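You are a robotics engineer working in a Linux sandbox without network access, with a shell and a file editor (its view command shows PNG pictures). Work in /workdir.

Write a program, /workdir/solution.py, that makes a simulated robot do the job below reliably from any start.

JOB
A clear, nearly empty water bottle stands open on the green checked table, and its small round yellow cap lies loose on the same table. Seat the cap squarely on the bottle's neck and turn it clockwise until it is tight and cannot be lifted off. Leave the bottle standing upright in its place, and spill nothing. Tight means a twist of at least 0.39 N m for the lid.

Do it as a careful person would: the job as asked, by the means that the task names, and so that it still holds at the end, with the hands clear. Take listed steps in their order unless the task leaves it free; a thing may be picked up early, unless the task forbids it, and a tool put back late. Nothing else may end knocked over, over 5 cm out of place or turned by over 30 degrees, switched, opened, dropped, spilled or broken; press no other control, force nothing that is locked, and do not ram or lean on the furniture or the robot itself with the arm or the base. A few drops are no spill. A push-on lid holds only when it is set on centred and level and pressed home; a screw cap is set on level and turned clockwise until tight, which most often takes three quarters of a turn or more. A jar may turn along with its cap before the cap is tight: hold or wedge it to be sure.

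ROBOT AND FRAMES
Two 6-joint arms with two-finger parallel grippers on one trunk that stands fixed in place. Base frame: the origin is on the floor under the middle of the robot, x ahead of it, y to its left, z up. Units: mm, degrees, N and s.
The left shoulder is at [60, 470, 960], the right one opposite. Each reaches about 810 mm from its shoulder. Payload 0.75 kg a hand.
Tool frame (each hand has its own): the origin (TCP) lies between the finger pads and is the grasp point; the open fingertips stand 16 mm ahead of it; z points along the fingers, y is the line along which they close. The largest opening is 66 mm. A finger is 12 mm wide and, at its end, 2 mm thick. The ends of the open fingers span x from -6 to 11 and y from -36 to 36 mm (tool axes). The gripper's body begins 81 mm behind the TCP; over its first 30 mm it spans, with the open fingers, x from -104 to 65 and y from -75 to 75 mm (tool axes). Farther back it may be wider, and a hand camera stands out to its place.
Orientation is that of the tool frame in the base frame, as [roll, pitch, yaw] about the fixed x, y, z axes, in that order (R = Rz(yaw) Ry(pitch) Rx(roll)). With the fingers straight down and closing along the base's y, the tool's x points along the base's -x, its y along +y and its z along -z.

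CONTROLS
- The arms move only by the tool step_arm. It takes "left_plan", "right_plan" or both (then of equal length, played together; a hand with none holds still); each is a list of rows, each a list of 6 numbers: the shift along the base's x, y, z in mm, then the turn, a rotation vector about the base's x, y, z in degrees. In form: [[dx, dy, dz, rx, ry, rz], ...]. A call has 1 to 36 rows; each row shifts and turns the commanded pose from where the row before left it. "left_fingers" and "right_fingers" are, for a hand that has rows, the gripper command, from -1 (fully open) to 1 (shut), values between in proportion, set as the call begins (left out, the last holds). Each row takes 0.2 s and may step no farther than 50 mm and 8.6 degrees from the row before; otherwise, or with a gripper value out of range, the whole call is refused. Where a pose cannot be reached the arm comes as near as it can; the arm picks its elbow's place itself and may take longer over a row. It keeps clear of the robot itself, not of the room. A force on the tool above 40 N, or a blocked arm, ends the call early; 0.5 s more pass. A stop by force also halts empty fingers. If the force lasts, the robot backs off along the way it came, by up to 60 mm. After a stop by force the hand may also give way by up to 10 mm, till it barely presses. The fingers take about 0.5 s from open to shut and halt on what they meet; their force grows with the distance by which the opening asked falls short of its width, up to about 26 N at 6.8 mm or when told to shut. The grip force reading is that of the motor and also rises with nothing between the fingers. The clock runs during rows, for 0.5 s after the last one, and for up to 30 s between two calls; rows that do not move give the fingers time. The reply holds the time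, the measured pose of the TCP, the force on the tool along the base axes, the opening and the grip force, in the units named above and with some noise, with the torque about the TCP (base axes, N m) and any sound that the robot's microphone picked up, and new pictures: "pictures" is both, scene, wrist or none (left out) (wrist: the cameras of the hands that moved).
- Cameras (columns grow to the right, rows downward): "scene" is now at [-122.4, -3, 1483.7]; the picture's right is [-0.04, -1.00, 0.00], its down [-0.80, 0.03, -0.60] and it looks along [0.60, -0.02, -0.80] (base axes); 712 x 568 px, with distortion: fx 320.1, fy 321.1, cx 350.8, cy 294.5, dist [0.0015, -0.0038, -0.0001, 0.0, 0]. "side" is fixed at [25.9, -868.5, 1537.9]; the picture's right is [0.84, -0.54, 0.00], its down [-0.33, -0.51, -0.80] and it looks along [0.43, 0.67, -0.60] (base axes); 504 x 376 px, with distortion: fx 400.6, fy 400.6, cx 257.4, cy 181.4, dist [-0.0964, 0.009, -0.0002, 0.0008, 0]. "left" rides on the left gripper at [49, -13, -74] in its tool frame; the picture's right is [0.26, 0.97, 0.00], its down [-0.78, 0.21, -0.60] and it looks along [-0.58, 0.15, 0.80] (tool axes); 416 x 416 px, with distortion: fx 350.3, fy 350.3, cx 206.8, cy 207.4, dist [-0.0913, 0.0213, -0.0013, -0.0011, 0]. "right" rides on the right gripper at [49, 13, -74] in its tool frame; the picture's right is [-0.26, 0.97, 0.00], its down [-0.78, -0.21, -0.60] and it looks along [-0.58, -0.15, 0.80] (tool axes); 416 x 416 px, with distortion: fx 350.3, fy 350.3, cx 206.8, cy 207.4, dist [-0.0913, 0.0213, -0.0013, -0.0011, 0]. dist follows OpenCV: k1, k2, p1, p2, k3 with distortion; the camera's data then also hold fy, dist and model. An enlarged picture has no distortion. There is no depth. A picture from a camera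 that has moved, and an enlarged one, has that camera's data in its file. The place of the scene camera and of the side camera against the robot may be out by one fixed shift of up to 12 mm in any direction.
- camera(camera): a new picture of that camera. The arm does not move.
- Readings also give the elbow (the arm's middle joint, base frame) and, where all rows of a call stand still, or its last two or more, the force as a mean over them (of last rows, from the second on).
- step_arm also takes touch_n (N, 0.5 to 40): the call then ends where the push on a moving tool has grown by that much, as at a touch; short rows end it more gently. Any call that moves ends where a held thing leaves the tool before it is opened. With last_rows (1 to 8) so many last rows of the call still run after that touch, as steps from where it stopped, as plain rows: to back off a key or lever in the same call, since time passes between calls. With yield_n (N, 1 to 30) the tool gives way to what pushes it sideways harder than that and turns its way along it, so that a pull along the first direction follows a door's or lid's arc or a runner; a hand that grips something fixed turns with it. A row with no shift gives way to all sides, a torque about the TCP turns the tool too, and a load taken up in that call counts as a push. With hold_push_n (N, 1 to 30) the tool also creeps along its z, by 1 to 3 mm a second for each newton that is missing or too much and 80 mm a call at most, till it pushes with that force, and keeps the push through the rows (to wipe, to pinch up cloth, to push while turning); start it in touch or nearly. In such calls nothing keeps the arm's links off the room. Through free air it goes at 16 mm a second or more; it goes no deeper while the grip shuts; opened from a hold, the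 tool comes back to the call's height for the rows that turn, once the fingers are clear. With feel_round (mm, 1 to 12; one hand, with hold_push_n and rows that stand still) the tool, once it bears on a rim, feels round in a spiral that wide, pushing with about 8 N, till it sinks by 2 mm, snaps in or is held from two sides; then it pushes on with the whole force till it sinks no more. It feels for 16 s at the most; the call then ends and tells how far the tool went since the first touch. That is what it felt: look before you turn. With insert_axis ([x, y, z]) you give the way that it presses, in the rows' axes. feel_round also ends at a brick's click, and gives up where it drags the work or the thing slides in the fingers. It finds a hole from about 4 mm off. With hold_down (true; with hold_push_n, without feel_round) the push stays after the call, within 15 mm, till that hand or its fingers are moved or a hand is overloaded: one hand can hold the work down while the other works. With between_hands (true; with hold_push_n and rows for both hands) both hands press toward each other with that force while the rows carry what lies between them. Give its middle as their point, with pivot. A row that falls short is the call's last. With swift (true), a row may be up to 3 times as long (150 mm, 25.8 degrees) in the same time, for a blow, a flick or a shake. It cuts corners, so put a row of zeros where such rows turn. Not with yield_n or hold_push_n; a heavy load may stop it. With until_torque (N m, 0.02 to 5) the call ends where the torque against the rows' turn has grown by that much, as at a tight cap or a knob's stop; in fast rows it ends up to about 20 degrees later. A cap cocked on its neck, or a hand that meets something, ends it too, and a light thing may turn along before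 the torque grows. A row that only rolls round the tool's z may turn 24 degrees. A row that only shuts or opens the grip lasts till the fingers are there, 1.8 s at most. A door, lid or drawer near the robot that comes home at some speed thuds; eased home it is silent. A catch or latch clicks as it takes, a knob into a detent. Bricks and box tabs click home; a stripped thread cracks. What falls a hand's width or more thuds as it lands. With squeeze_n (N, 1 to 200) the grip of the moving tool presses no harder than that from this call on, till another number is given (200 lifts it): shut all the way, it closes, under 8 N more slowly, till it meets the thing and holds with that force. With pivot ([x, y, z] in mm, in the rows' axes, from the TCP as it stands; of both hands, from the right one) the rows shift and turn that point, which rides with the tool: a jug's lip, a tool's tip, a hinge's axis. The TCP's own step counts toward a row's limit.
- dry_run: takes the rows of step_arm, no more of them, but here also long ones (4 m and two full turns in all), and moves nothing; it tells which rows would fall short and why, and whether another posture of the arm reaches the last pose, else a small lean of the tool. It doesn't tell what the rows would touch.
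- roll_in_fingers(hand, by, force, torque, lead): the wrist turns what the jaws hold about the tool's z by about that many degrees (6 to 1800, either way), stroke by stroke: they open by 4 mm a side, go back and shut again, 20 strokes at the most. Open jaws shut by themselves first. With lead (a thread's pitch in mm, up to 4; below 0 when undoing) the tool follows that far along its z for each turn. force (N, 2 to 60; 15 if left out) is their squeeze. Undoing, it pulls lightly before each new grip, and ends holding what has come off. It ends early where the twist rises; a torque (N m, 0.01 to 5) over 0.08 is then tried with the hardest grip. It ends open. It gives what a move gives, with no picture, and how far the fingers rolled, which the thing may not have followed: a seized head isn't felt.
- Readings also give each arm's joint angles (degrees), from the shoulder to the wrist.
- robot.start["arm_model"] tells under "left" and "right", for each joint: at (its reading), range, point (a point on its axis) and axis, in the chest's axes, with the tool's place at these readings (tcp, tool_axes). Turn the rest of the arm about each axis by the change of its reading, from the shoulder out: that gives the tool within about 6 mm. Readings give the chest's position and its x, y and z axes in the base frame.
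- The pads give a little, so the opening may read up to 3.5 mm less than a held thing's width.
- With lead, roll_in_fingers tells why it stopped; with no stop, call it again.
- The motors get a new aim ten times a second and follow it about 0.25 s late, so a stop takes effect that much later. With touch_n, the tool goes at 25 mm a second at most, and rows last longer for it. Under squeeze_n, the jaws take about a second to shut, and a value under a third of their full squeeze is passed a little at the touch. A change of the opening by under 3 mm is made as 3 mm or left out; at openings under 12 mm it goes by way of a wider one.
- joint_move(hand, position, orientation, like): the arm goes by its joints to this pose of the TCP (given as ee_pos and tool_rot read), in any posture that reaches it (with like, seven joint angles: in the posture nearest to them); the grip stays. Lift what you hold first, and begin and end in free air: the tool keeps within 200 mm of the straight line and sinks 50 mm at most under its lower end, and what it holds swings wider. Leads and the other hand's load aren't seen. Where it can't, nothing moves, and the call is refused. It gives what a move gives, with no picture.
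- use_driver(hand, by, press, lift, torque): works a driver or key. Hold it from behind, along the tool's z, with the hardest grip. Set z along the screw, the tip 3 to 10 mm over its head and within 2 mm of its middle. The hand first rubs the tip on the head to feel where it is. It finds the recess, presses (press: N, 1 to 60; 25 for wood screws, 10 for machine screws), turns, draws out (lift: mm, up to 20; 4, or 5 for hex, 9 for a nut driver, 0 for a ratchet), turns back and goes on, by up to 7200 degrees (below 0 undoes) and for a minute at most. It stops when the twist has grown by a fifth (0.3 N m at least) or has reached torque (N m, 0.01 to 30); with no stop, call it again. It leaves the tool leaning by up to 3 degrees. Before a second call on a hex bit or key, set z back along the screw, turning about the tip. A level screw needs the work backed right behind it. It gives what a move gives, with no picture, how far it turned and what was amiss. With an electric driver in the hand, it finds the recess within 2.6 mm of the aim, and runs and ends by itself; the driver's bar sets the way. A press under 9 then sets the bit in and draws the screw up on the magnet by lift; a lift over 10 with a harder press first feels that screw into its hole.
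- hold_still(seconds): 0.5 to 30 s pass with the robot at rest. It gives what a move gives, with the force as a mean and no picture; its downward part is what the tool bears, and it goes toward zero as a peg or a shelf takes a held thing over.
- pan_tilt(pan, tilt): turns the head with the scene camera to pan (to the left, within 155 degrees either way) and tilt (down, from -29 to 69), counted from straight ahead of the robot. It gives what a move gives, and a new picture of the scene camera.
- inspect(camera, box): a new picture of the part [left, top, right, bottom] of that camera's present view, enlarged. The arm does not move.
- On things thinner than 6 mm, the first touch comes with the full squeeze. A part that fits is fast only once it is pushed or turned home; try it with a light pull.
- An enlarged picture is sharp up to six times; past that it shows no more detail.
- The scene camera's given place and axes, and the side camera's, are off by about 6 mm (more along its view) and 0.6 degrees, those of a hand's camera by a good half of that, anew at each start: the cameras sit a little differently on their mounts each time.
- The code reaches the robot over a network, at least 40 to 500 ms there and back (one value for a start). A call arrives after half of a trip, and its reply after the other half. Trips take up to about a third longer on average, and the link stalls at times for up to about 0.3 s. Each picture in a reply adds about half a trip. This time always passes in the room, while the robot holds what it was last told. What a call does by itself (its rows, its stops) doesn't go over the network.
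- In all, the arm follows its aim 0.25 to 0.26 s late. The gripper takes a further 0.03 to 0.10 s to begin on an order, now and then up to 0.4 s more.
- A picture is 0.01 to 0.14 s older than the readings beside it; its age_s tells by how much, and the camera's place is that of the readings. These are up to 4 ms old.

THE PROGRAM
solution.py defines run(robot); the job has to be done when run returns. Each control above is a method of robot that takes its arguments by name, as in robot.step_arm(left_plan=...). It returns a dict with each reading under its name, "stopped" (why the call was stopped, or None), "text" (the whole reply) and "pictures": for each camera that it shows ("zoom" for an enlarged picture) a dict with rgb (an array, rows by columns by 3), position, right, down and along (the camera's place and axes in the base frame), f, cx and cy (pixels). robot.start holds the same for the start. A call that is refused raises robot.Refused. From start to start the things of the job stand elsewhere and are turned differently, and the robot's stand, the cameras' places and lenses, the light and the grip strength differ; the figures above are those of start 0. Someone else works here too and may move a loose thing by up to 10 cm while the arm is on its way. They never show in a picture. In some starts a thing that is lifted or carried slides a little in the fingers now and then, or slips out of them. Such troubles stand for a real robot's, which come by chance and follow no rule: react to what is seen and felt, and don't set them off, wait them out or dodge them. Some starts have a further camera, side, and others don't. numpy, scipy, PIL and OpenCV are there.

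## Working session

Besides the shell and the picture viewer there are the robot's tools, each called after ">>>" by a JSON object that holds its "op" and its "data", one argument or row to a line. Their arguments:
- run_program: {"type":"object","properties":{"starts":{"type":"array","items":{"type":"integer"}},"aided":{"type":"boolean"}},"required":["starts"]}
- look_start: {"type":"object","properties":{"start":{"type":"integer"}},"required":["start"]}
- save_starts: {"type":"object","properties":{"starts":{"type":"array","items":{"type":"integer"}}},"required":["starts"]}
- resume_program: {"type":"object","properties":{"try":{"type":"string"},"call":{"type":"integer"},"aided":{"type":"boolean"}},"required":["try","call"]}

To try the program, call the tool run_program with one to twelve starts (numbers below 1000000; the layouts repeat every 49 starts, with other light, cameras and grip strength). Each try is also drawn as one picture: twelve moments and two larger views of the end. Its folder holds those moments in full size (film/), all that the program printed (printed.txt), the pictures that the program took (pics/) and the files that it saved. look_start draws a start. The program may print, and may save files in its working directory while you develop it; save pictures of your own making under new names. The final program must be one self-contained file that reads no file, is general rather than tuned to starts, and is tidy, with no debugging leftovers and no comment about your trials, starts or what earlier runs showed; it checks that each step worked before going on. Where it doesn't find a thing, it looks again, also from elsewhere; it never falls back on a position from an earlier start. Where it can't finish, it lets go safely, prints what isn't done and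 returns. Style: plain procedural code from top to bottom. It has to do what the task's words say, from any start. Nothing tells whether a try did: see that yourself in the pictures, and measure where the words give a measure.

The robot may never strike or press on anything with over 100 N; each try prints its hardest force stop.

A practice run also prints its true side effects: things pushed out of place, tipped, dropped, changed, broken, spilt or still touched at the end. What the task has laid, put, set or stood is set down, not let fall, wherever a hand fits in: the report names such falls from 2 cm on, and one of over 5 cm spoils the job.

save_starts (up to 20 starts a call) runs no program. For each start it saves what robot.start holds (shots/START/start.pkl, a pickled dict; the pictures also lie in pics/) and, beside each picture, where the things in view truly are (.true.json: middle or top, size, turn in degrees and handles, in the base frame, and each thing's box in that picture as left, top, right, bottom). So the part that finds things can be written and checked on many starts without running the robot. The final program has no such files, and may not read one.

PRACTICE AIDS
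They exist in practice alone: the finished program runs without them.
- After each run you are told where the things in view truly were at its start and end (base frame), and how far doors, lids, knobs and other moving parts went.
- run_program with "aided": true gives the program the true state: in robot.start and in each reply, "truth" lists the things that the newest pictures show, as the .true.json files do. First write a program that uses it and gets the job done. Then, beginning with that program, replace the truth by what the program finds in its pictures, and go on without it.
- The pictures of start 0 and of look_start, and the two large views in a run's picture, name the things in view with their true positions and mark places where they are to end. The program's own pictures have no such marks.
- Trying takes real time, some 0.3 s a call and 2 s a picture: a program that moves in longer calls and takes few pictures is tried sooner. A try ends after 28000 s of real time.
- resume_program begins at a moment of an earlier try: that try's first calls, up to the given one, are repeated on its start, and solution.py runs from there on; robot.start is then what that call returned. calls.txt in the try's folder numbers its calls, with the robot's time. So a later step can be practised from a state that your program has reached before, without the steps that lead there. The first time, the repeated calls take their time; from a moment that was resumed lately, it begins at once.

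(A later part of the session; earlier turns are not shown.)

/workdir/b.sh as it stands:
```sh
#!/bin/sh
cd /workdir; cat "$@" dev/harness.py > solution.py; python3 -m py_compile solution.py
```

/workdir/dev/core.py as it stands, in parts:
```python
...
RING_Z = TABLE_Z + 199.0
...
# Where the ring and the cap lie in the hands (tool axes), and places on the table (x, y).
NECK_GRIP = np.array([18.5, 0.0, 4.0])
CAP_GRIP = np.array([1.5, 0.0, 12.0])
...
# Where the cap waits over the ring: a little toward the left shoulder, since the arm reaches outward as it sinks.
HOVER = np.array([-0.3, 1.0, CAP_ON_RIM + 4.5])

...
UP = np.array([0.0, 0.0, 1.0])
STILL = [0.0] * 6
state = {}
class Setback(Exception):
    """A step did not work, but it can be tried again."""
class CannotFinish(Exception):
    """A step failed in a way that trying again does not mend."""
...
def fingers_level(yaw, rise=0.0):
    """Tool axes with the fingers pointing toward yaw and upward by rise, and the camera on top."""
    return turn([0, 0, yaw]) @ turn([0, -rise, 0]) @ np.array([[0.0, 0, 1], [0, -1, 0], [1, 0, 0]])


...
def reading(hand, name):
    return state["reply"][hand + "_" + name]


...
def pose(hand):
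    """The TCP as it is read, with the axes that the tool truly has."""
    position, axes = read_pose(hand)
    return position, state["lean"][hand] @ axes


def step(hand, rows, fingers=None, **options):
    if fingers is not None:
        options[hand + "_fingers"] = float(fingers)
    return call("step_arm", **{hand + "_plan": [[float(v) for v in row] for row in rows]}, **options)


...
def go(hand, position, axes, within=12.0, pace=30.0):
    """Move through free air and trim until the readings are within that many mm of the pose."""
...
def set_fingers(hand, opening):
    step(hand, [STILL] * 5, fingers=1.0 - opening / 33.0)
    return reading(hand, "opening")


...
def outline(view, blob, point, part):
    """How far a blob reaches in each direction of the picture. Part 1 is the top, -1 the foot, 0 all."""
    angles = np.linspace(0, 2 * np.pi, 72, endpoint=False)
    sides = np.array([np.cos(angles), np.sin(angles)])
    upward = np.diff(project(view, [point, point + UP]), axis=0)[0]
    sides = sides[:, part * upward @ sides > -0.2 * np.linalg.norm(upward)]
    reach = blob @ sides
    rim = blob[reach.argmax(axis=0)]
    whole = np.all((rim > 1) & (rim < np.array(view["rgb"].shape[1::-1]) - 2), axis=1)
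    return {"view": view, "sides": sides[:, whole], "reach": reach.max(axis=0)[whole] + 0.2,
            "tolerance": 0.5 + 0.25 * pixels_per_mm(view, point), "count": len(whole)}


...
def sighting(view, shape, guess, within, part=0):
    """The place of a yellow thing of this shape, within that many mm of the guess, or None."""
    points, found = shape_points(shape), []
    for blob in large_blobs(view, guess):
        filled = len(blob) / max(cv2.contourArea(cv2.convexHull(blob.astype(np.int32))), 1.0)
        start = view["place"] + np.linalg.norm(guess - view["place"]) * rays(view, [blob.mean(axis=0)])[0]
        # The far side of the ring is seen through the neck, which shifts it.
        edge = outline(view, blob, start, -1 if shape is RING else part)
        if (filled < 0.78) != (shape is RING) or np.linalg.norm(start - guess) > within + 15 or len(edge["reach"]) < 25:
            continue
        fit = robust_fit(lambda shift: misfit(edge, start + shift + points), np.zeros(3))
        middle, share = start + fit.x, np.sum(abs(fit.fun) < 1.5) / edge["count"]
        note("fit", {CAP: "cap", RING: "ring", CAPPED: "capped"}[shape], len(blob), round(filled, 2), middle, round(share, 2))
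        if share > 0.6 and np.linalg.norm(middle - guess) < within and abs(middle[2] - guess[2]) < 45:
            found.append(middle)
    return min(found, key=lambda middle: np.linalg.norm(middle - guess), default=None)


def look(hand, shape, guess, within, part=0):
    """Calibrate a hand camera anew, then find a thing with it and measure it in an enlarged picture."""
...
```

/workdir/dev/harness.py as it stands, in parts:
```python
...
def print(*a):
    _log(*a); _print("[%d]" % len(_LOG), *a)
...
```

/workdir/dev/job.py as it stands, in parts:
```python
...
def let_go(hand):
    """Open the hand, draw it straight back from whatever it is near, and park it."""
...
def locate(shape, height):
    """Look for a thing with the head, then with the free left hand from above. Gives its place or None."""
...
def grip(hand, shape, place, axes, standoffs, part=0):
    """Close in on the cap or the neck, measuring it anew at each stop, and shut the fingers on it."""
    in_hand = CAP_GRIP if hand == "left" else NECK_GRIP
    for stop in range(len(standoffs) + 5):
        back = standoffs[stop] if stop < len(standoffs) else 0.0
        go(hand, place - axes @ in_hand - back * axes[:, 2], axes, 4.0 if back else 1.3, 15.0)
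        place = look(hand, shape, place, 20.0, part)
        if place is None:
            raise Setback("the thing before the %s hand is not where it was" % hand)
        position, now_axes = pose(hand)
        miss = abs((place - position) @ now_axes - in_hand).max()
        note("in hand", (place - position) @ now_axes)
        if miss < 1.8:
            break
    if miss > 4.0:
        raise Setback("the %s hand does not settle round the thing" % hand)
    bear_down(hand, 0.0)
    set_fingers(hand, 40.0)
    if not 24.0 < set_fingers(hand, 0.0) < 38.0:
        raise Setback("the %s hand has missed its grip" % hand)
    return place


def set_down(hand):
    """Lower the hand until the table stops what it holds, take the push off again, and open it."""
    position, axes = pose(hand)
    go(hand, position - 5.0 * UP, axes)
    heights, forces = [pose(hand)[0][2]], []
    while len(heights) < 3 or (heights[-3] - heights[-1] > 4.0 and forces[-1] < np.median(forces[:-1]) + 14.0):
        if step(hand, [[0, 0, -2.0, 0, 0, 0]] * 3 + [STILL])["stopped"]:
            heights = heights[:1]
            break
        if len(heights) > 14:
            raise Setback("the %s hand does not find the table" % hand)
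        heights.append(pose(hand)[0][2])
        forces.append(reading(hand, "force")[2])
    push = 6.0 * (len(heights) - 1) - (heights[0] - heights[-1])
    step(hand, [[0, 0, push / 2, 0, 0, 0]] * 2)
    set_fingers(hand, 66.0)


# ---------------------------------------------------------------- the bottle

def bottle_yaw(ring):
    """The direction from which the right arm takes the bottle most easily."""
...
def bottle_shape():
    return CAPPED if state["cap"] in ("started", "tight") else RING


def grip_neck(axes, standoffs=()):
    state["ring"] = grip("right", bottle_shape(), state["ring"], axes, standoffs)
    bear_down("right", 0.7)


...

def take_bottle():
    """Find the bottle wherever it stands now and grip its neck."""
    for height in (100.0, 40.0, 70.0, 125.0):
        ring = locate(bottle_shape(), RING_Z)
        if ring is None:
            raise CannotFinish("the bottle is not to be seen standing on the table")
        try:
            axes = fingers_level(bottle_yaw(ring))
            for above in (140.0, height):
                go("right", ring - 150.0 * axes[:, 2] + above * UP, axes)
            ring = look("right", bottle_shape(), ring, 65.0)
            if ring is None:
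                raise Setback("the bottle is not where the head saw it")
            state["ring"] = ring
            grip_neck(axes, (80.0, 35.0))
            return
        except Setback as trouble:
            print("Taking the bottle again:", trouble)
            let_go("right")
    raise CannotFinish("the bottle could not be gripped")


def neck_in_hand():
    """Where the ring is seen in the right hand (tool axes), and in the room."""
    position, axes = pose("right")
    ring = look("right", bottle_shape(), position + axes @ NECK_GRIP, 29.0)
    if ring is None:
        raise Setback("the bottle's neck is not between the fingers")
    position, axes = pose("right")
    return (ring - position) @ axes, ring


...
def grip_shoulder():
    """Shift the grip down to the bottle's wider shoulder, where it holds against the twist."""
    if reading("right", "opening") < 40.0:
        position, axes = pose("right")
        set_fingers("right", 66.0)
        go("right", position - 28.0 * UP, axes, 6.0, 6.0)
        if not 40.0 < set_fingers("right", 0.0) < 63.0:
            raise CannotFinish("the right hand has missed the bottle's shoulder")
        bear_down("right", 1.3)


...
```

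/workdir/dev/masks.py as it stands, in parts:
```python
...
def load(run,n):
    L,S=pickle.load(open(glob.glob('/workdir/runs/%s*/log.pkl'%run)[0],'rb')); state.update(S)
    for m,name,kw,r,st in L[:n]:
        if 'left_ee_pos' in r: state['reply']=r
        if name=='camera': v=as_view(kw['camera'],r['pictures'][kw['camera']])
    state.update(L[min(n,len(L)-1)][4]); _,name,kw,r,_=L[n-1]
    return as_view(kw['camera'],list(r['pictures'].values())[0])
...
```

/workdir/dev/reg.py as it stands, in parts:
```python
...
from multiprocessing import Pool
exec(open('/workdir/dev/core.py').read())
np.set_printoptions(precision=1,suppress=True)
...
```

View /workdir/my/a.png

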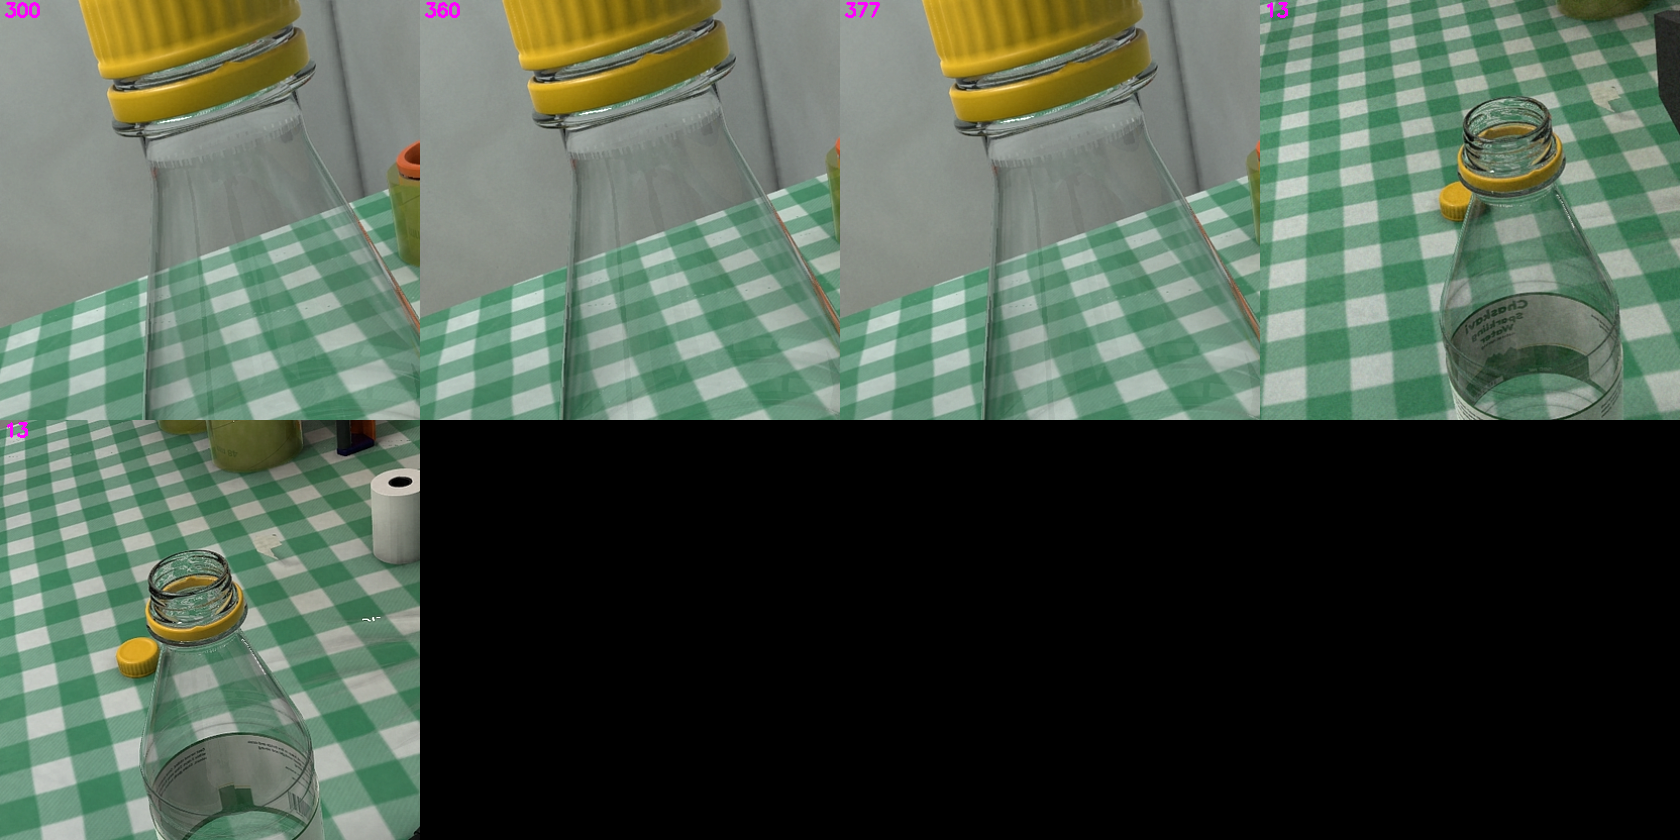

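```bash
cd /workdir && python3 - <<'E'
s=open('dev/job.py').read()
old=s[s.index('def set_down(hand):'):s.index('# ---------------------------------------------------------------- the bottle')]
new='''def set_down(hand):
    """Lower the hand until the table stops what it holds, take the push off again, and open it."""
    position, axes = pose(hand)
    go(hand, position - 5.0 * UP, axes)
    # Until the hand has begun to sink, a stall may be the joints' slack instead of the table.
    push, enough, forces = 0.0, 27.0, []
    while push < enough and (len(forces) < 2 or forces[-1] < np.median(forces[:-1]) + 14.0):
        if len(forces) > 16:
            raise Setback("the %s hand does not find the table" % hand)
        height = pose(hand)[0][2]
        if step(hand, [[0, 0, -2.0, 0, 0, 0]] * 3 + [STILL])["stopped"]:
            push = 0.0
            break
        sunk = height - pose(hand)[0][2]
        push, enough = (6.0 - sunk, 9.0) if sunk > 3.5 else (push + 6.0 - sunk, enough)
        forces.append(reading(hand, "force")[2])
    step(hand, [[0, 0, min(push, 14.0) / 2, 0, 0, 0]] * 2)
    set_fingers(hand, 66.0)


'''
s=s.replace(old,new)
old=s[s.index('def take_bottle():'):s.index('def neck_in_hand')]
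new='''def take_bottle():
    """Find the bottle wherever it stands now and grip its neck."""
    for lead_in in (80.0, 65.0, 95.0, 50.0, 80.0):
        seen = locate(bottle_shape(), RING_Z)
        if seen is None:
            raise CannotFinish("the bottle is not to be seen standing on the table")
        try:
            axes = fingers_level(bottle_yaw(seen))
            go("right", seen - 150.0 * axes[:, 2] + 140.0 * UP, axes)
            for height in (85.0, 40.0, 120.0):
                go("right", seen - 150.0 * axes[:, 2] + height * UP, axes)
                ring = look("right", bottle_shape(), seen, 65.0)
                if ring is not None:
                    state["ring"] = ring
                    return grip_neck(axes, (lead_in, 35.0))
            raise Setback("the bottle is not where the head saw it")
        except Setback as trouble:
            print("Taking the bottle again:", trouble)
            let_go("right")
    raise CannotFinish("the bottle could not be gripped")


'''
s=s.replace(old,new)
s=s.replace('''        go(hand, place - axes @ in_hand - back * axes[:, 2], axes, 4.0 if back else 1.3, 15.0)
''','''        go(hand, place - axes @ in_hand + back * (way_out - axes[:, 2]), axes, 4.0 if back else 1.3, 15.0)
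''').replace('''    in_hand = CAP_GRIP if hand == "left" else NECK_GRIP
''','''    in_hand, way_out = (CAP_GRIP, 0.0 * UP) if hand == "left" else (NECK_GRIP, 0.22 * UP)
''')
s=s.replace("position - 28.0 * UP, axes, 6.0, 6.0","position - 29.5 * UP, axes, 6.0, 6.0")
open('dev/job.py','w').write(s)
s=open('dev/core.py').read()
s=s.replace("NECK_GRIP = np.array([18.5, 0.0, 4.0])","NECK_GRIP = np.array([17.0, 0.0, 4.0])").replace("CAP_ON_RIM + 4.5])","CAP_ON_RIM + 4.0])")
s=s.replace('''np.sum(abs(fit.fun) < 1.5) / edge["count"]''','''np.sum(abs(fit.fun) < 1.5) / max(len(fit.fun), 42)''').replace(''', "count": len(whole)}''','}')
open('dev/core.py','w').write(s)
E
cat > dev/caphold.py <<'E'
import pickle,sys,glob,numpy as np
from scipy.spatial.transform import Rotation as R
for d in sorted(sum([glob.glob('/workdir/runs/%s*'%a) for a in sys.argv[1:]],[])):
    L,S=pickle.load(open(d+'/log.pkl','rb')); s=''; prev=None
    for n,name,kw,r,st in L:
        if name=='step_arm' and 'left_plan' in kw:
            l=[t for t in r.get('truth') or [] if t['name']=='lid']
            if l and 20<r['left_opening']<36 and st['cap']=='held':
                v=(np.array(l[0]['centre'])-r['left_ee_pos'])[2],l[0]['tilt'],r['left_opening']
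                if prev is not None and (abs(v[0]-prev[0])>2.5 or abs(v[1]-prev[1])>3 or abs(v[2]-prev[2])>0.6): s+=' %d:z%.0f>%.0f t%d>%d o%.1f>%.1f'%(n,prev[0],v[0],prev[1],v[1],prev[2],v[2])
                prev=v
            else: prev=None
    if s: print(d[-11:],s)
E
python3 dev/caphold.py 026 027 028 029; python3 dev/reg.py | tail -8 | cut -c1-150
```

```text
/026_start0  158:z-10>-9 t5>1 o30.0>30.0
/026_start4  121:z-9>-3 t0>1 o30.0>30.0 123:z-3>-18 t1>4 o30.0>30.0 125:z-18>-7 t4>1 o30.0>30.0 126:z-7>-1 t1>1 o30.0>30.0 127:z-1>-26 t1>0 o30.0>30.0 128:z-26>7 t0>1 o30.0>30.0 129:z7>-22 t1>3 o30.0>30.0 174:z-8>-2 t1>1 o30.3>30.3 175:z-2>-10 t1>1 o30.3>30.3
/026_start6  84:z-12>-15 t0>1 o30.2>30.2
027_start8 45 right raw ring [18.8 -8.9 11.3] 0.83 d166 
028_start11 143 right Z ring [14.5  2.6  3.2] 0.81  
028_start2 30 right Z ring [  8.3 -11.    0.5] 0.83  
028_start40 46 right Z ring [-6.9  1.2  5.5] 0.81  
028_start40 172 left Z ring None 0  [(123, 0.51, array([  84., -110., -261.]), np.float64(0.6))]
028_start40 183 left Z ring None 0  [(9365, 0.19, array([-5., -2., -4.]), np.float64(0.19)), (2054, 0.37, array([ 37., -33., -61.]), np.float64(0.45))
028_start8 14 right Z ring [14.5 -2.5 10. ] 0.71  
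20 of 589 mean share 0.9599151103565366
```

```bash
cd /workdir && sed -i 's/max(len(fit.fun), 42)/max(len(fit.fun), 40)/' dev/core.py && ./b.sh dev/core.py dev/job.py
```

```text
(no output)
```

>>> {"op": "run_program", "data": {
  "starts": [10,116,117,118,119,120,121,122,123,124,125,126],
  "aided": true
}}

```text
start 10: the program ran to its end; ended at 496 s after 384 calls; force stops 0; side effects: none; picture: runs/030_start10/film.png
truly, at the start (base frame, mm): water bottle middle [384.0, -37.0, 856.0], turned -166.0 degrees; lid middle [400.0, 150.0, 756.0], turned -90.0 degrees; pen button middle [487.0, -67.0, 755.0], slid to -0.0 (shut 0.0, open 5.0); ballpoint pen middle [554.0, -48.0, 755.0], turned -73.0 degrees; full paper roll middle [618.0, 183.0, 778.0], turned 60.0 degrees; printer feed button middle [648.0, 63.0, 796.0], slid to -0.0 (shut 0.0, open 2.0); printer test button middle [651.0, 45.0, 796.0], slid to -0.0 (shut 0.0, open 2.0)
truly, at the end (base frame, mm): water bottle middle [368.0, -34.0, 856.0], turned -147.0 degrees; lid middle [368.0, -34.0, 960.0], turned 80.0 degrees; notebook leaf middle [604.0, -322.0, 750.0], its own corners [[511.0, -257.0, 750.0], [511.0, -387.0, 750.0], [696.0, -387.0, 752.0], [696.0, -257.0, 752.0]], 100% lying open; packing tape roll middle [594.0, 421.0, 776.0], turned -34.0 degrees; packing tape roll middle [577.0, 552.0, 776.0], turned -38.0 degrees; tape dispenser middle [627.0, 404.0, 783.0], turned -34.0 degrees; tape dispenser middle [609.0, 533.0, 783.0], turned -38.0 degrees
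truly, parts that move: pen button slides from 0 (shut) to 5 (open) mm: -0 at the start, -0 to -0 on the way, -0 at the end; printer feed button slides from 0 (shut) to 2 (open) mm: -0 at the start, -0 to -0 on the way, -0 at the end; printer test button slides from 0 (shut) to 2 (open) mm: -0 at the start, -0 to -0 on the way, -0 at the end; printer power button slides from 0 (shut) to 2 (open) mm: -0 at the start, -0 to -0 on the way, -0 at the end; printer lid turns from 0 (shut) to 112 (open) degrees: 0.3 at the start, 0.3 to 0.3 on the way, 0.3 at the end; lid release button slides from 0 (shut) to 3 (open) mm: -0 at the start, -0 to -0 on the way, -0 at the end; dispenser roller turns from 0 (shut) to 360 (open) degrees: 0 at the start, 0 to 0 on the way, 0 at the end; dispenser roller turns from 0 (shut) to 360 (open) degrees: 0 at the start, 0 to 0 on the way, 0 at the end
[106] Carrying the bottle again: the bottle has slid in the fingers
[273] The cap is tight, with 0.58 N m.
[298] Carrying the bottle again: the bottle has slid in the fingers
[384] The capped bottle stands in its place.

start 116: the program ran to its end; ended at 486 s after 328 calls; force stops 0; side effects: none; picture: runs/030_start116/film.png
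truly, at the start (base frame, mm): water bottle middle [399.0, -126.0, 856.0], turned -69.0 degrees; lid middle [450.0, 150.0, 756.0], turned -90.0 degrees; notebook leaf middle [654.0, -322.0, 750.0], its own corners [[561.0, -257.0, 750.0], [561.0, -387.0, 750.0], [746.0, -387.0, 752.0], [746.0, -257.0, 752.0]], 100% lying open; ballpoint pen middle [604.0, -48.0, 755.0], turned -73.0 degrees
truly, at the end (base frame, mm): water bottle middle [401.0, -127.0, 856.0], turned -89.0 degrees; lid middle [401.0, -127.0, 960.0], turned 40.0 degrees; notebook leaf middle [654.0, -322.0, 750.0], its own corners [[561.0, -257.0, 750.0], [561.0, -387.0, 750.0], [746.0, -387.0, 752.0], [746.0, -257.0, 752.0]], 100% lying open
truly, parts that move: pen button slides from 0 (shut) to 5 (open) mm: -0 at the start, -0 to -0 on the way, -0 at the end; printer power button slides from 0 (shut) to 2 (open) mm: -0 at the start, -0 to -0 on the way, -0 at the end; printer test button slides from 0 (shut) to 2 (open) mm: -0 at the start, -0 to -0 on the way, -0 at the end; printer lid turns from 0 (shut) to 112 (open) degrees: 0.3 at the start, 0.3 to 0.3 on the way, 0.3 at the end; lid release button slides from 0 (shut) to 3 (open) mm: -0 at the start, -0 to -0 on the way, -0 at the end; printer feed button slides from 0 (shut) to 2 (open) mm: -0 at the start, -0 to -0 on the way, -0 at the end; dispenser roller turns from 0 (shut) to 360 (open) degrees: 0 at the start, 0 to 0 on the way, 0 at the end; dispenser roller turns from 0 (shut) to 360 (open) degrees: 0 at the start, 0 to 0 on the way, 0 at the end
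[174] The cap is tight, with 0.59 N m.
[222] Carrying the bottle again: the bottle has slid in the fingers
[263] Carrying the bottle again: the bottle has slid in the fingers
[328] The capped bottle stands in its place.

start 117: the program ran to its end; ended at 332 s after 297 calls; force stops 0; side effects: none; picture: runs/030_start117/film.png
truly, at the start (base frame, mm): water bottle middle [553.0, -45.0, 856.0], turned 118.0 degrees; lid middle [400.0, 50.0, 756.0], turned -90.0 degrees; full paper roll middle [618.0, 83.0, 778.0], turned 60.0 degrees
truly, at the end (base frame, mm): water bottle middle [552.0, -45.0, 856.0], turned 118.0 degrees; notebook leaf middle [604.0, -422.0, 750.0], its own corners [[511.0, -357.0, 750.0], [511.0, -487.0, 750.0], [696.0, -487.0, 752.0], [696.0, -357.0, 752.0]], 100% lying open; lid middle [552.0, -45.0, 960.0], turned 43.0 degrees; packing tape roll middle [577.0, 452.0, 776.0], turned -38.0 degrees; tape dispenser middle [609.0, 433.0, 783.0], turned -38.0 degrees; pen button middle [487.0, -167.0, 755.0], slid to -0.0 (shut 0.0, open 5.0); packing tape roll middle [594.0, 321.0, 776.0], turned -34.0 degrees; dispenser roller middle [638.0, 388.0, 780.0], turned to 0.0 degrees (shut 0.0, open 360.0)
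truly, parts that move: dispenser roller turns from 0 (shut) to 360 (open) degrees: 0 at the start, 0 to 0 on the way, 0 at the end; pen button slides from 0 (shut) to 5 (open) mm: -0 at the start, -0 to -0 on the way, -0 at the end; printer power button slides from 0 (shut) to 2 (open) mm: -0 at the start, -0 to -0 on the way, -0 at the end; printer lid turns from 0 (shut) to 112 (open) degrees: 0.3 at the start, 0.3 to 0.3 on the way, 0.3 at the end; lid release button slides from 0 (shut) to 3 (open) mm: -0 at the start, -0 to -0 on the way, -0 at the end; printer test button slides from 0 (shut) to 2 (open) mm: -0 at the start, -0 to -0 on the way, -0 at the end; printer feed button slides from 0 (shut) to 2 (open) mm: -0 at the start, -0 to -0 on the way, -0 at the end; dispenser roller turns from 0 (shut) to 360 (open) degrees: 0 at the start, 0 to 0 on the way, 0 at the end
[225] The cap is tight, with 0.55 N m.
[297] The capped bottle stands in its place.

start 118: the program ran to its end; ended at 527 s after 379 calls; force stops 0; side effects: none; picture: runs/030_start118/film.png
truly, at the start (base frame, mm): water bottle middle [474.0, -108.0, 856.0], turned 143.0 degrees; lid middle [500.0, 100.0, 756.0], turned -90.0 degrees
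truly, at the end (base frame, mm): water bottle middle [474.0, -110.0, 856.0], turned 149.0 degrees; lid middle [474.0, -110.0, 960.0], turned 54.0 degrees
truly, parts that move: pen button slides from 0 (shut) to 5 (open) mm: -0 at the start, -0 to -0 on the way, -0 at the end; printer power button slides from 0 (shut) to 2 (open) mm: -0 at the start, -0 to -0 on the way, -0 at the end; printer test button slides from 0 (shut) to 2 (open) mm: -0 at the start, -0 to -0 on the way, -0 at the end; printer feed button slides from 0 (shut) to 2 (open) mm: -0 at the start, -0 to -0 on the way, -0 at the end; printer lid turns from 0 (shut) to 112 (open) degrees: 0.3 at the start, 0.3 to 0.3 on the way, 0.3 at the end; lid release button slides from 0 (shut) to 3 (open) mm: -0 at the start, -0 to -0 on the way, -0 at the end; dispenser roller turns from 0 (shut) to 360 (open) degrees: 0 at the start, 0 to 0 on the way, 0 at the end; dispenser roller turns from 0 (shut) to 360 (open) degrees: 0 at the start, 0 to 0 on the way, 0 at the end
[220] The cap is tight, with 0.60 N m.
[263] Carrying the bottle again: the bottle has slid in the fingers
[309] Carrying the bottle again: the bottle has slid in the fingers
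[379] The capped bottle stands in its place.

start 119: the program ran to its end; ended at 418 s after 307 calls; force stops 0; side effects: none; picture: runs/030_start119/film.png
truly, at the start (base frame, mm): water bottle middle [477.0, -77.0, 856.0], turned -81.0 degrees; lid middle [450.0, 50.0, 756.0], turned -90.0 degrees; pen button middle [537.0, -167.0, 755.0], slid to -0.0 (shut 0.0, open 5.0); ballpoint pen middle [604.0, -148.0, 755.0], turned -73.0 degrees
truly, at the end (base frame, mm): water bottle middle [477.0, -74.0, 856.0], turned -88.0 degrees; lid middle [477.0, -74.0, 960.0], turned 49.0 degrees; notebook leaf middle [654.0, -421.0, 750.0], its own corners [[562.0, -357.0, 750.0], [562.0, -487.0, 750.0], [746.0, -486.0, 752.0], [746.0, -356.0, 752.0]], 100% lying open; pen button middle [537.0, -167.0, 755.0], slid to -0.0 (shut 0.0, open 5.0); packing tape roll middle [627.0, 452.0, 776.0], turned -38.0 degrees
truly, parts that move: pen button slides from 0 (shut) to 5 (open) mm: -0 at the start, -0 to -0 on the way, -0 at the end; printer power button slides from 0 (shut) to 2 (open) mm: -0 at the start, -0 to -0 on the way, -0 at the end; printer test button slides from 0 (shut) to 2 (open) mm: -0 at the start, -0 to -0 on the way, -0 at the end; printer feed button slides from 0 (shut) to 2 (open) mm: -0 at the start, -0 to -0 on the way, -0 at the end; printer lid turns from 0 (shut) to 112 (open) degrees: 0.3 at the start, 0.3 to 0.3 on the way, 0.3 at the end; lid release button slides from 0 (shut) to 3 (open) mm: -0 at the start, -0 to -0 on the way, -0 at the end; dispenser roller turns from 0 (shut) to 360 (open) degrees: 0 at the start, 0 to 0 on the way, 0 at the end; dispenser roller turns from 0 (shut) to 360 (open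) degrees: 0 at the start, 0 to 0 on the way, 0 at the end
[242] The cap is tight, with 0.56 N m.
[307] The capped bottle stands in its place.

start 120: the program ran to its end; ended at 293 s after 255 calls; force stops 0; side effects: none; picture: runs/030_start120/film.png
truly, at the start (base frame, mm): water bottle middle [393.0, -57.0, 856.0], turned 4.0 degrees; lid middle [400.0, 150.0, 756.0], turned -90.0 degrees; ballpoint pen middle [554.0, -48.0, 755.0], turned -73.0 degrees
truly, at the end (base frame, mm): water bottle middle [396.0, -51.0, 856.0], turned 1.0 degrees; lid middle [396.0, -51.0, 960.0], turned 60.0 degrees; notebook leaf middle [604.0, -321.0, 750.0], its own corners [[512.0, -257.0, 750.0], [512.0, -387.0, 750.0], [696.0, -386.0, 752.0], [696.0, -256.0, 752.0]], 100% lying open; packing tape roll middle [594.0, 421.0, 776.0], turned -34.0 degrees; packing tape roll middle [577.0, 552.0, 776.0], turned -38.0 degrees; tape dispenser middle [627.0, 404.0, 783.0], turned -34.0 degrees; tape dispenser middle [609.0, 533.0, 783.0], turned -38.0 degrees
truly, parts that move: printer power button slides from 0 (shut) to 2 (open) mm: -0 at the start, -0 to -0 on the way, -0 at the end; printer test button slides from 0 (shut) to 2 (open) mm: -0 at the start, -0 to -0 on the way, -0 at the end; pen button slides from 0 (shut) to 5 (open) mm: -0 at the start, -0 to -0 on the way, -0 at the end; printer lid turns from 0 (shut) to 112 (open) degrees: 0.3 at the start, 0.3 to 0.3 on the way, 0.3 at the end; lid release button slides from 0 (shut) to 3 (open) mm: -0 at the start, -0 to -0 on the way, -0 at the end; printer feed button slides from 0 (shut) to 2 (open) mm: -0 at the start, -0 to -0 on the way, -0 at the end; dispenser roller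 turns from 0 (shut) to 360 (open) degrees: 0 at the start, 0 to 0 on the way, 0 at the end; dispenser roller turns from 0 (shut) to 360 (open) degrees: 0 at the start, 0 to 0 on the way, 0 at the end
[185] The cap is tight, with 0.58 N m.
[255] The capped bottle stands in its place.

start 121: the program ran to its end; ended at 681 s after 421 calls; force stops 1, the hardest at 40 N; side effects: none; picture: runs/030_start121/film.png
truly, at the start (base frame, mm): water bottle middle [405.0, -96.0, 856.0], turned -6.0 degrees; lid middle [450.0, 100.0, 756.0], turned -90.0 degrees
truly, at the end (base frame, mm): water bottle middle [403.0, -95.0, 856.0], turned 4.0 degrees; lid middle [403.0, -95.0, 960.0], turned 59.0 degrees; notebook leaf middle [654.0, -371.0, 750.0], its own corners [[562.0, -307.0, 750.0], [562.0, -437.0, 750.0], [746.0, -436.0, 752.0], [746.0, -306.0, 752.0]], 100% lying open
truly, parts that move: pen button slides from 0 (shut) to 5 (open) mm: -0 at the start, -0 to -0 on the way, -0 at the end; printer power button slides from 0 (shut) to 2 (open) mm: -0 at the start, -0 to -0 on the way, -0 at the end; printer test button slides from 0 (shut) to 2 (open) mm: -0 at the start, -0 to -0 on the way, -0 at the end; printer feed button slides from 0 (shut) to 2 (open) mm: -0 at the start, -0 to -0 on the way, -0 at the end; printer lid turns from 0 (shut) to 112 (open) degrees: 0.3 at the start, 0.3 to 0.3 on the way, 0.3 at the end; lid release button slides from 0 (shut) to 3 (open) mm: -0 at the start, -0 to -0 on the way, -0 at the end; dispenser roller turns from 0 (shut) to 360 (open) degrees: 0 at the start, 0 to 0 on the way, 0 at the end; dispenser roller turns from 0 (shut) to 360 (open) degrees: 0 at the start, 0 to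 0 on the way, 0 at the end
[40] Carrying the bottle again: the bottle has slid in the fingers
[89] Carrying the bottle again: the bottle has slid in the fingers
[296] The cap is tight, with 0.52 N m.
[343] Carrying the bottle again: the bottle has slid in the fingers
[421] The capped bottle stands in its place.

start 122: the program ran to its end; ended at 290 s after 258 calls; force stops 0; side effects: none; picture: runs/030_start122/film.png
truly, at the start (base frame, mm): water bottle middle [418.0, -142.0, 856.0], turned -47.0 degrees; lid middle [400.0, 150.0, 756.0], turned -90.0 degrees; pen button middle [487.0, -67.0, 755.0], slid to -0.0 (shut 0.0, open 5.0); ballpoint pen middle [554.0, -48.0, 755.0], turned -73.0 degrees
truly, at the end (base frame, mm): water bottle middle [417.0, -142.0, 856.0], turned -52.0 degrees; lid middle [417.0, -142.0, 960.0], turned 58.0 degrees; notebook leaf middle [604.0, -321.0, 750.0], its own corners [[512.0, -257.0, 750.0], [512.0, -387.0, 750.0], [696.0, -386.0, 752.0], [696.0, -256.0, 752.0]], 100% lying open; packing tape roll middle [594.0, 421.0, 776.0], turned -34.0 degrees; packing tape roll middle [577.0, 552.0, 776.0], turned -38.0 degrees; tape dispenser middle [627.0, 404.0, 783.0], turned -34.0 degrees; tape dispenser middle [609.0, 533.0, 783.0], turned -38.0 degrees
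truly, parts that move: pen button slides from 0 (shut) to 5 (open) mm: -0 at the start, -0 to -0 on the way, -0 at the end; printer lid turns from 0 (shut) to 112 (open) degrees: 0.3 at the start, 0.3 to 0.3 on the way, 0.3 at the end; printer feed button slides from 0 (shut) to 2 (open) mm: -0 at the start, -0 to -0 on the way, -0 at the end; lid release button slides from 0 (shut) to 3 (open) mm: -0 at the start, -0 to -0 on the way, -0 at the end; printer power button slides from 0 (shut) to 2 (open) mm: -0 at the start, -0 to -0 on the way, -0 at the end; printer test button slides from 0 (shut) to 2 (open) mm: -0 at the start, -0 to -0 on the way, -0 at the end; dispenser roller turns from 0 (shut) to 360 (open) degrees: 0 at the start, 0 to 0 on the way, 0 at the end; dispenser roller turns from 0 (shut) to 360 (open) degrees: 0 at the start, 0 to 0 on the way, 0 at the end
[178] The cap is tight, with 0.54 N m.
[258] The capped bottle stands in its place.

start 123: the program ran to its end; ended at 758 s after 672 calls; force stops 0; side effects: none; picture: runs/030_start123/film.png
truly, at the start (base frame, mm): water bottle middle [590.0, -33.0, 856.0], turned -175.0 degrees; lid middle [450.0, 50.0, 756.0], turned -90.0 degrees; pen button middle [537.0, -167.0, 755.0], slid to -0.0 (shut 0.0, open 5.0); ballpoint pen middle [604.0, -148.0, 755.0], turned -73.0 degrees
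truly, at the end (base frame, mm): water bottle middle [587.0, -34.0, 856.0], turned -180.0 degrees; lid middle [587.0, -34.0, 960.0], turned 55.0 degrees; pen button middle [537.0, -167.0, 755.0], slid to -0.0 (shut 0.0, open 5.0); notebook leaf middle [654.0, -421.0, 750.0], its own corners [[562.0, -357.0, 750.0], [562.0, -487.0, 750.0], [746.0, -486.0, 752.0], [746.0, -356.0, 752.0]], 100% lying open; packing tape roll middle [627.0, 452.0, 776.0], turned -38.0 degrees
truly, parts that move: pen button slides from 0 (shut) to 5 (open) mm: -0 at the start, -0 to -0 on the way, -0 at the end; printer power button slides from 0 (shut) to 2 (open) mm: -0 at the start, -0 to -0 on the way, -0 at the end; printer test button slides from 0 (shut) to 2 (open) mm: -0 at the start, -0 to -0 on the way, -0 at the end; printer feed button slides from 0 (shut) to 2 (open) mm: -0 at the start, -0 to -0 on the way, -0 at the end; printer lid turns from 0 (shut) to 112 (open) degrees: 0.3 at the start, 0.3 to 0.3 on the way, 0.3 at the end; lid release button slides from 0 (shut) to 3 (open) mm: -0 at the start, -0 to -0 on the way, -0 at the end; dispenser roller turns from 0 (shut) to 360 (open) degrees: 0 at the start, 0 to 0 on the way, 0 at the end; dispenser roller turns from 0 (shut) to 360 (open) degrees: 0 at the start, 0 to 0 on the way, 0 at the end
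[42] Carrying the bottle again: the bottle's neck is not between the fingers
[94] Carrying the bottle again: the bottle has slid in the fingers
[144] Carrying the bottle again: the bottle has slid in the fingers
[236] Carrying the bottle again: the bottle has slid in the fingers
[285] Carrying the bottle again: the bottle has slid in the fingers
[437] The cap is tight, with 0.57 N m.
[460] Carrying the bottle again: the bottle's neck is not between the fingers
[515] Carrying the bottle again: the bottle has slid in the fingers
[557] Carrying the bottle again: the bottle has slid in the fingers
[602] Carrying the bottle again: the bottle has slid in the fingers
[672] The capped bottle stands in its place.

start 124: the program ran to its end; ended at 579 s after 343 calls; force stops 0; side effects: none; picture: runs/030_start124/film.png
truly, at the start (base frame, mm): water bottle middle [534.0, -100.0, 856.0], turned 105.0 degrees; lid middle [500.0, 100.0, 756.0], turned -90.0 degrees
truly, at the end (base frame, mm): water bottle middle [523.0, -92.0, 856.0], turned 98.0 degrees; lid middle [523.0, -92.0, 960.0], turned 41.0 degrees
truly, parts that move: printer power button slides from 0 (shut) to 2 (open) mm: -0 at the start, -0 to -0 on the way, -0 at the end; printer test button slides from 0 (shut) to 2 (open) mm: -0 at the start, -0 to -0 on the way, -0 at the end; printer feed button slides from 0 (shut) to 2 (open) mm: -0 at the start, -0 to -0 on the way, -0 at the end; pen button slides from 0 (shut) to 5 (open) mm: -0 at the start, -0 to -0 on the way, -0 at the end; printer lid turns from 0 (shut) to 112 (open) degrees: 0.3 at the start, 0.3 to 0.3 on the way, 0.3 at the end; lid release button slides from 0 (shut) to 3 (open) mm: -0 at the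 start, -0 to -0 on the way, -0 at the end; dispenser roller turns from 0 (shut) to 360 (open) degrees: 0 at the start, 0 to 0 on the way, 0 at the end
[178] The cap is tight, with 0.60 N m.
[202] Carrying the bottle again: the bottle has slid in the fingers
[253] Carrying the bottle again: the bottle has slid in the fingers
[343] The capped bottle stands in its place.

start 125: the program ran to its end; ended at 421 s after 324 calls; force stops 0; side effects: none; picture: runs/030_start125/film.png
truly, at the start (base frame, mm): water bottle middle [358.0, -48.0, 856.0], turned 62.0 degrees; lid middle [450.0, 100.0, 756.0], turned -90.0 degrees; pen button middle [537.0, -117.0, 755.0], slid to -0.0 (shut 0.0, open 5.0); ballpoint pen middle [604.0, -98.0, 755.0], turned -73.0 degrees
truly, at the end (base frame, mm): water bottle middle [361.0, -51.0, 856.0], turned 58.0 degrees; lid middle [361.0, -51.0, 960.0], turned 63.0 degrees; notebook leaf middle [654.0, -371.0, 750.0], its own corners [[562.0, -307.0, 750.0], [562.0, -437.0, 750.0], [746.0, -436.0, 752.0], [746.0, -306.0, 752.0]], 100% lying open
truly, parts that move: pen button slides from 0 (shut) to 5 (open) mm: -0 at the start, -0 to -0 on the way, -0 at the end; printer power button slides from 0 (shut) to 2 (open) mm: -0 at the start, -0 to -0 on the way, -0 at the end; printer test button slides from 0 (shut) to 2 (open) mm: -0 at the start, -0 to -0 on the way, -0 at the end; printer lid turns from 0 (shut) to 112 (open) degrees: 0.3 at the start, 0.3 to 0.3 on the way, 0.3 at the end; printer feed button slides from 0 (shut) to 2 (open) mm: -0 at the start, -0 to -0 on the way, -0 at the end; lid release button slides from 0 (shut) to 3 (open) mm: -0 at the start, -0 to -0 on the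 way, -0 at the end; dispenser roller turns from 0 (shut) to 360 (open) degrees: 0 at the start, 0 to 0 on the way, 0 at the end; dispenser roller turns from 0 (shut) to 360 (open) degrees: 0 at the start, 0 to 0 on the way, 0 at the end
[216] The cap is tight, with 0.61 N m.
[244] Carrying the bottle again: the bottle has slid in the fingers
[324] The capped bottle stands in its place.

start 126: the program ran to its end; ended at 440 s after 303 calls; force stops 0; side effects: none; picture: runs/030_start126/film.png
truly, at the start (base frame, mm): water bottle middle [409.0, -99.0, 856.0], turned -81.0 degrees; lid middle [500.0, 100.0, 756.0], turned -90.0 degrees; pen button middle [587.0, -117.0, 755.0], slid to -0.0 (shut 0.0, open 5.0); ballpoint pen middle [654.0, -98.0, 755.0], turned -73.0 degrees
truly, at the end (base frame, mm): water bottle middle [411.0, -100.0, 856.0], turned -84.0 degrees; lid middle [411.0, -100.0, 960.0], turned 58.0 degrees
truly, parts that move: pen button slides from 0 (shut) to 5 (open) mm: -0 at the start, -0 to -0 on the way, -0 at the end; printer power button slides from 0 (shut) to 2 (open) mm: -0 at the start, -0 to -0 on the way, -0 at the end; lid release button slides from 0 (shut) to 3 (open) mm: -0 at the start, -0 to -0 on the way, -0 at the end; printer lid turns from 0 (shut) to 112 (open) degrees: 0.3 at the start, 0.3 to 0.3 on the way, 0.3 at the end; printer test button slides from 0 (shut) to 2 (open) mm: -0 at the start, -0 to -0 on the way, -0 at the end; printer feed button slides from 0 (shut) to 2 (open) mm: -0 at the start, -0 to -0 on the way, -0 at the end; dispenser roller turns from 0 (shut) to 360 (open) degrees: 0 at the start, 0 to 0 on the way, 0 at the end; dispenser roller turns from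 0 (shut) to 360 (open) degrees: 0 at the start, 0 to 0 on the way, 0 at the end
[232] The cap is tight, with 0.58 N m.
[303] The capped bottle stands in its place.
```

```bash
cd /workdir && cat > dev/slides.py <<'E'
import pickle,sys,glob,numpy as np
for d in sorted(sum([glob.glob('/workdir/runs/%s*'%a) for a in sys.argv[1:]],[])):
    L,S=pickle.load(open(d+'/log.pkl','rb')); s=''; prev=None; aloft=0; way=0; mt=0
    for n,name,kw,r,st in L:
        if name=='step_arm':
            b=[t for t in r.get('truth') or [] if t['name']=='water bottle']
            if b: mt=max(mt,b[0]['tilt'])
            if b and 15<r['right_opening']<38:
                b=b[0]; v=(r['right_ee_pos'][2]-b['centre'][2],b['tilt'],r['right_opening'],b['centre'][2]-856,r['clock'],np.array(r['right_ee_pos']))
                if prev is not None and (v[3]>3 or prev[3]>3): aloft+=v[4]-prev[4]; way+=np.linalg.norm(v[5]-prev[5])
                if prev is not None and (abs(v[0]-prev[0])>4 or abs(v[2]-prev[2])>1): s+=' | %d %.0fs %.0fmm: d%+.0f z%d>%d t%d o%.0f>%.0f'%(n,aloft,way,v[0]-prev[0],prev[3],v[3],v[1],prev[2],v[2])
                prev=v
            else: prev=None
    print(d.split('/')[-1],'grip %.0f aloft %.0fs %.0fmm maxtilt %d'%(max(r.get('right_grasp_force',0) for _,_,_,r,_ in L),aloft,way,mt),s)
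E
python3 dev/slides.py 026 027 028 029 030
```

```text
026_start0 grip 27 aloft 49s 711mm maxtilt 2  | 90 21s 269mm: d+14 z1>1 t2 o31>24
026_start4 grip 28 aloft 66s 703mm maxtilt 5  | 39 0s 0mm: d+19 z1>1 t1 o31>24 | 90 21s 284mm: d+3 z23>17 t3 o31>28 | 96 32s 460mm: d+3 z13>9 t3 o28>26 | 260 49s 559mm: d+2 z15>24 t0 o30>28
026_start5 grip 34 aloft 63s 877mm maxtilt 6 
026_start6 grip 34 aloft 48s 622mm maxtilt 3 
027_start17 grip 32 aloft 37s 652mm maxtilt 4  | 173 25s 378mm: d+24 z1>1 t0 o32>29
027_start2 grip 28 aloft 58s 865mm maxtilt 2 
027_start30 grip 34 aloft 64s 781mm maxtilt 3 
027_start40 grip 0 aloft 0s 0mm maxtilt 0 
027_start48 grip 32 aloft 30s 465mm maxtilt 6  | 63 0s 0mm: d+15 z1>1 t2 o28>23 | 65 4s 73mm: d+7 z5>1 t2 o23>22 | 198 11s 226mm: d+2 z31>34 t4 o31>30
027_start8 grip 0 aloft 0s 0mm maxtilt 0 
028_start11 grip 34 aloft 65s 955mm maxtilt 3 
028_start17 grip 32 aloft 43s 581mm maxtilt 19  | 64 6s 87mm: d+24 z20>2 t4 o30>22 | 411 26s 357mm: d+3 z29>27 t3 o32>30 | 421 43s 581mm: d+5 z14>3 t3 o30>26
028_start2 grip 28 aloft 62s 877mm maxtilt 2 
028_start36 grip 34 aloft 56s 730mm maxtilt 2 
028_start40 grip 34 aloft 50s 739mm maxtilt 2 
028_start8 grip 34 aloft 52s 651mm maxtilt 3  | 47 11s 169mm: d+6 z29>25 t1 o29>26 | 412 40s 516mm: d+4 z1>2 t1 o31>28 | 413 42s 534mm: d+5 z2>15 t3 o28>25
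029_start1 grip 30 aloft 98s 653mm maxtilt 2 
029_start10 grip 34 aloft 102s 743mm maxtilt 13  | 120 41s 350mm: d+8 z19>9 t1 o29>25 | 277 57s 448mm: d+10 z1>1 t1 o30>26 | 336 64s 465mm: d+16 z1>3 t6 o30>28
029_start12 grip 34 aloft 66s 601mm maxtilt 2 
029_start13 grip 34 aloft 74s 591mm maxtilt 2  | 78 0s 0mm: d+15 z1>1 t1 o30>22
029_start14 grip 32 aloft 93s 770mm maxtilt 2  | 99 28s 200mm: d+15 z1>1 t2 o32>26 | 138 33s 255mm: d+22 z16>1 t1 o31>21
029_start15 grip 34 aloft 80s 584mm maxtilt 2 
029_start16 grip 34 aloft 117s 707mm maxtilt 2 
029_start17 grip 32 aloft 115s 868mm maxtilt 8  | 247 54s 411mm: d+14 z1>2 t5 o32>27 | 293 62s 506mm: d+31 z25>1 t3 o31>30 | 345 70s 565mm: d+12 z16>13 t7 o29>28
029_start3 grip 34 aloft 81s 749mm maxtilt 3  | 261 58s 548mm: d+15 z1>1 t0 o32>28
029_start31 grip 28 aloft 81s 671mm maxtilt 3 
029_start32 grip 30 aloft 72s 823mm maxtilt 5 
029_start7 grip 31 aloft 74s 709mm maxtilt 2 
030_start10 grip 34 aloft 103s 728mm maxtilt 5  | 106 30s 179mm: d+29 z23>1 t2 o29>21 | 294 66s 471mm: d+10 z1>4 t3 o28>28
030_start116 grip 34 aloft 103s 741mm maxtilt 3  | 222 70s 595mm: d+8 z22>16 t3 o30>25 | 263 81s 657mm: d+7 z18>15 t3 o29>24
030_start117 grip 30 aloft 90s 926mm maxtilt 3  | 138 51s 598mm: d+2 z15>12 t2 o31>29 | 272 81s 897mm: d+2 z30>30 t2 o31>29
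030_start118 grip 33 aloft 99s 739mm maxtilt 5  | 263 58s 503mm: d+6 z28>23 t3 o28>24 | 309 76s 630mm: d+4 z25>21 t1 o30>27
030_start119 grip 31 aloft 112s 856mm maxtilt 2 
030_start120 grip 32 aloft 57s 531mm maxtilt 2 
030_start121 grip 30 aloft 136s 810mm maxtilt 5  | 40 0s 0mm: d+19 z1>1 t0 o30>23 | 85 9s 61mm: d+28 z24>1 t1 o28>24 | 342 99s 624mm: d+4 z29>9 t5 o28>25 | 406 136s 810mm: d+2 z13>3 t1 o28>26
030_start122 grip 34 aloft 63s 680mm maxtilt 3 
030_start123 grip 34 aloft 130s 1194mm maxtilt 3  | 43 8s 20mm: d+19 z18>1 t2 o29>23 | 94 13s 78mm: d+24 z20>4 t1 o30>23 | 143 25s 220mm: d+6 z29>25 t1 o28>25 | 236 48s 371mm: d+18 z1>1 t1 o30>24 | 285 58s 539mm: d+4 z19>15 t1 o29>26 | 334 71s 718mm: d+2 z22>18 t1 o30>28 | 458 84s 782mm: d+22 z1>0 t0 o28>28 | 515 97s 983mm: d+8 z26>12 t3 o29>24 | 557 104s 1042mm: d+6 z17>22 t0 o29>25 | 602 112s 1082mm: d+7 z1>10 t1 o29>25
030_start124 grip 34 aloft 102s 674mm maxtilt 5  | 199 49s 335mm: d+14 z1>2 t4 o28>27 | 250 49s 335mm: d+14 z1>2 t5 o29>26
030_start125 grip 32 aloft 93s 744mm maxtilt 4  | 243 59s 480mm: d+11 z1>1 t0 o31>26
030_start126 grip 34 aloft 108s 722mm maxtilt 2 
```

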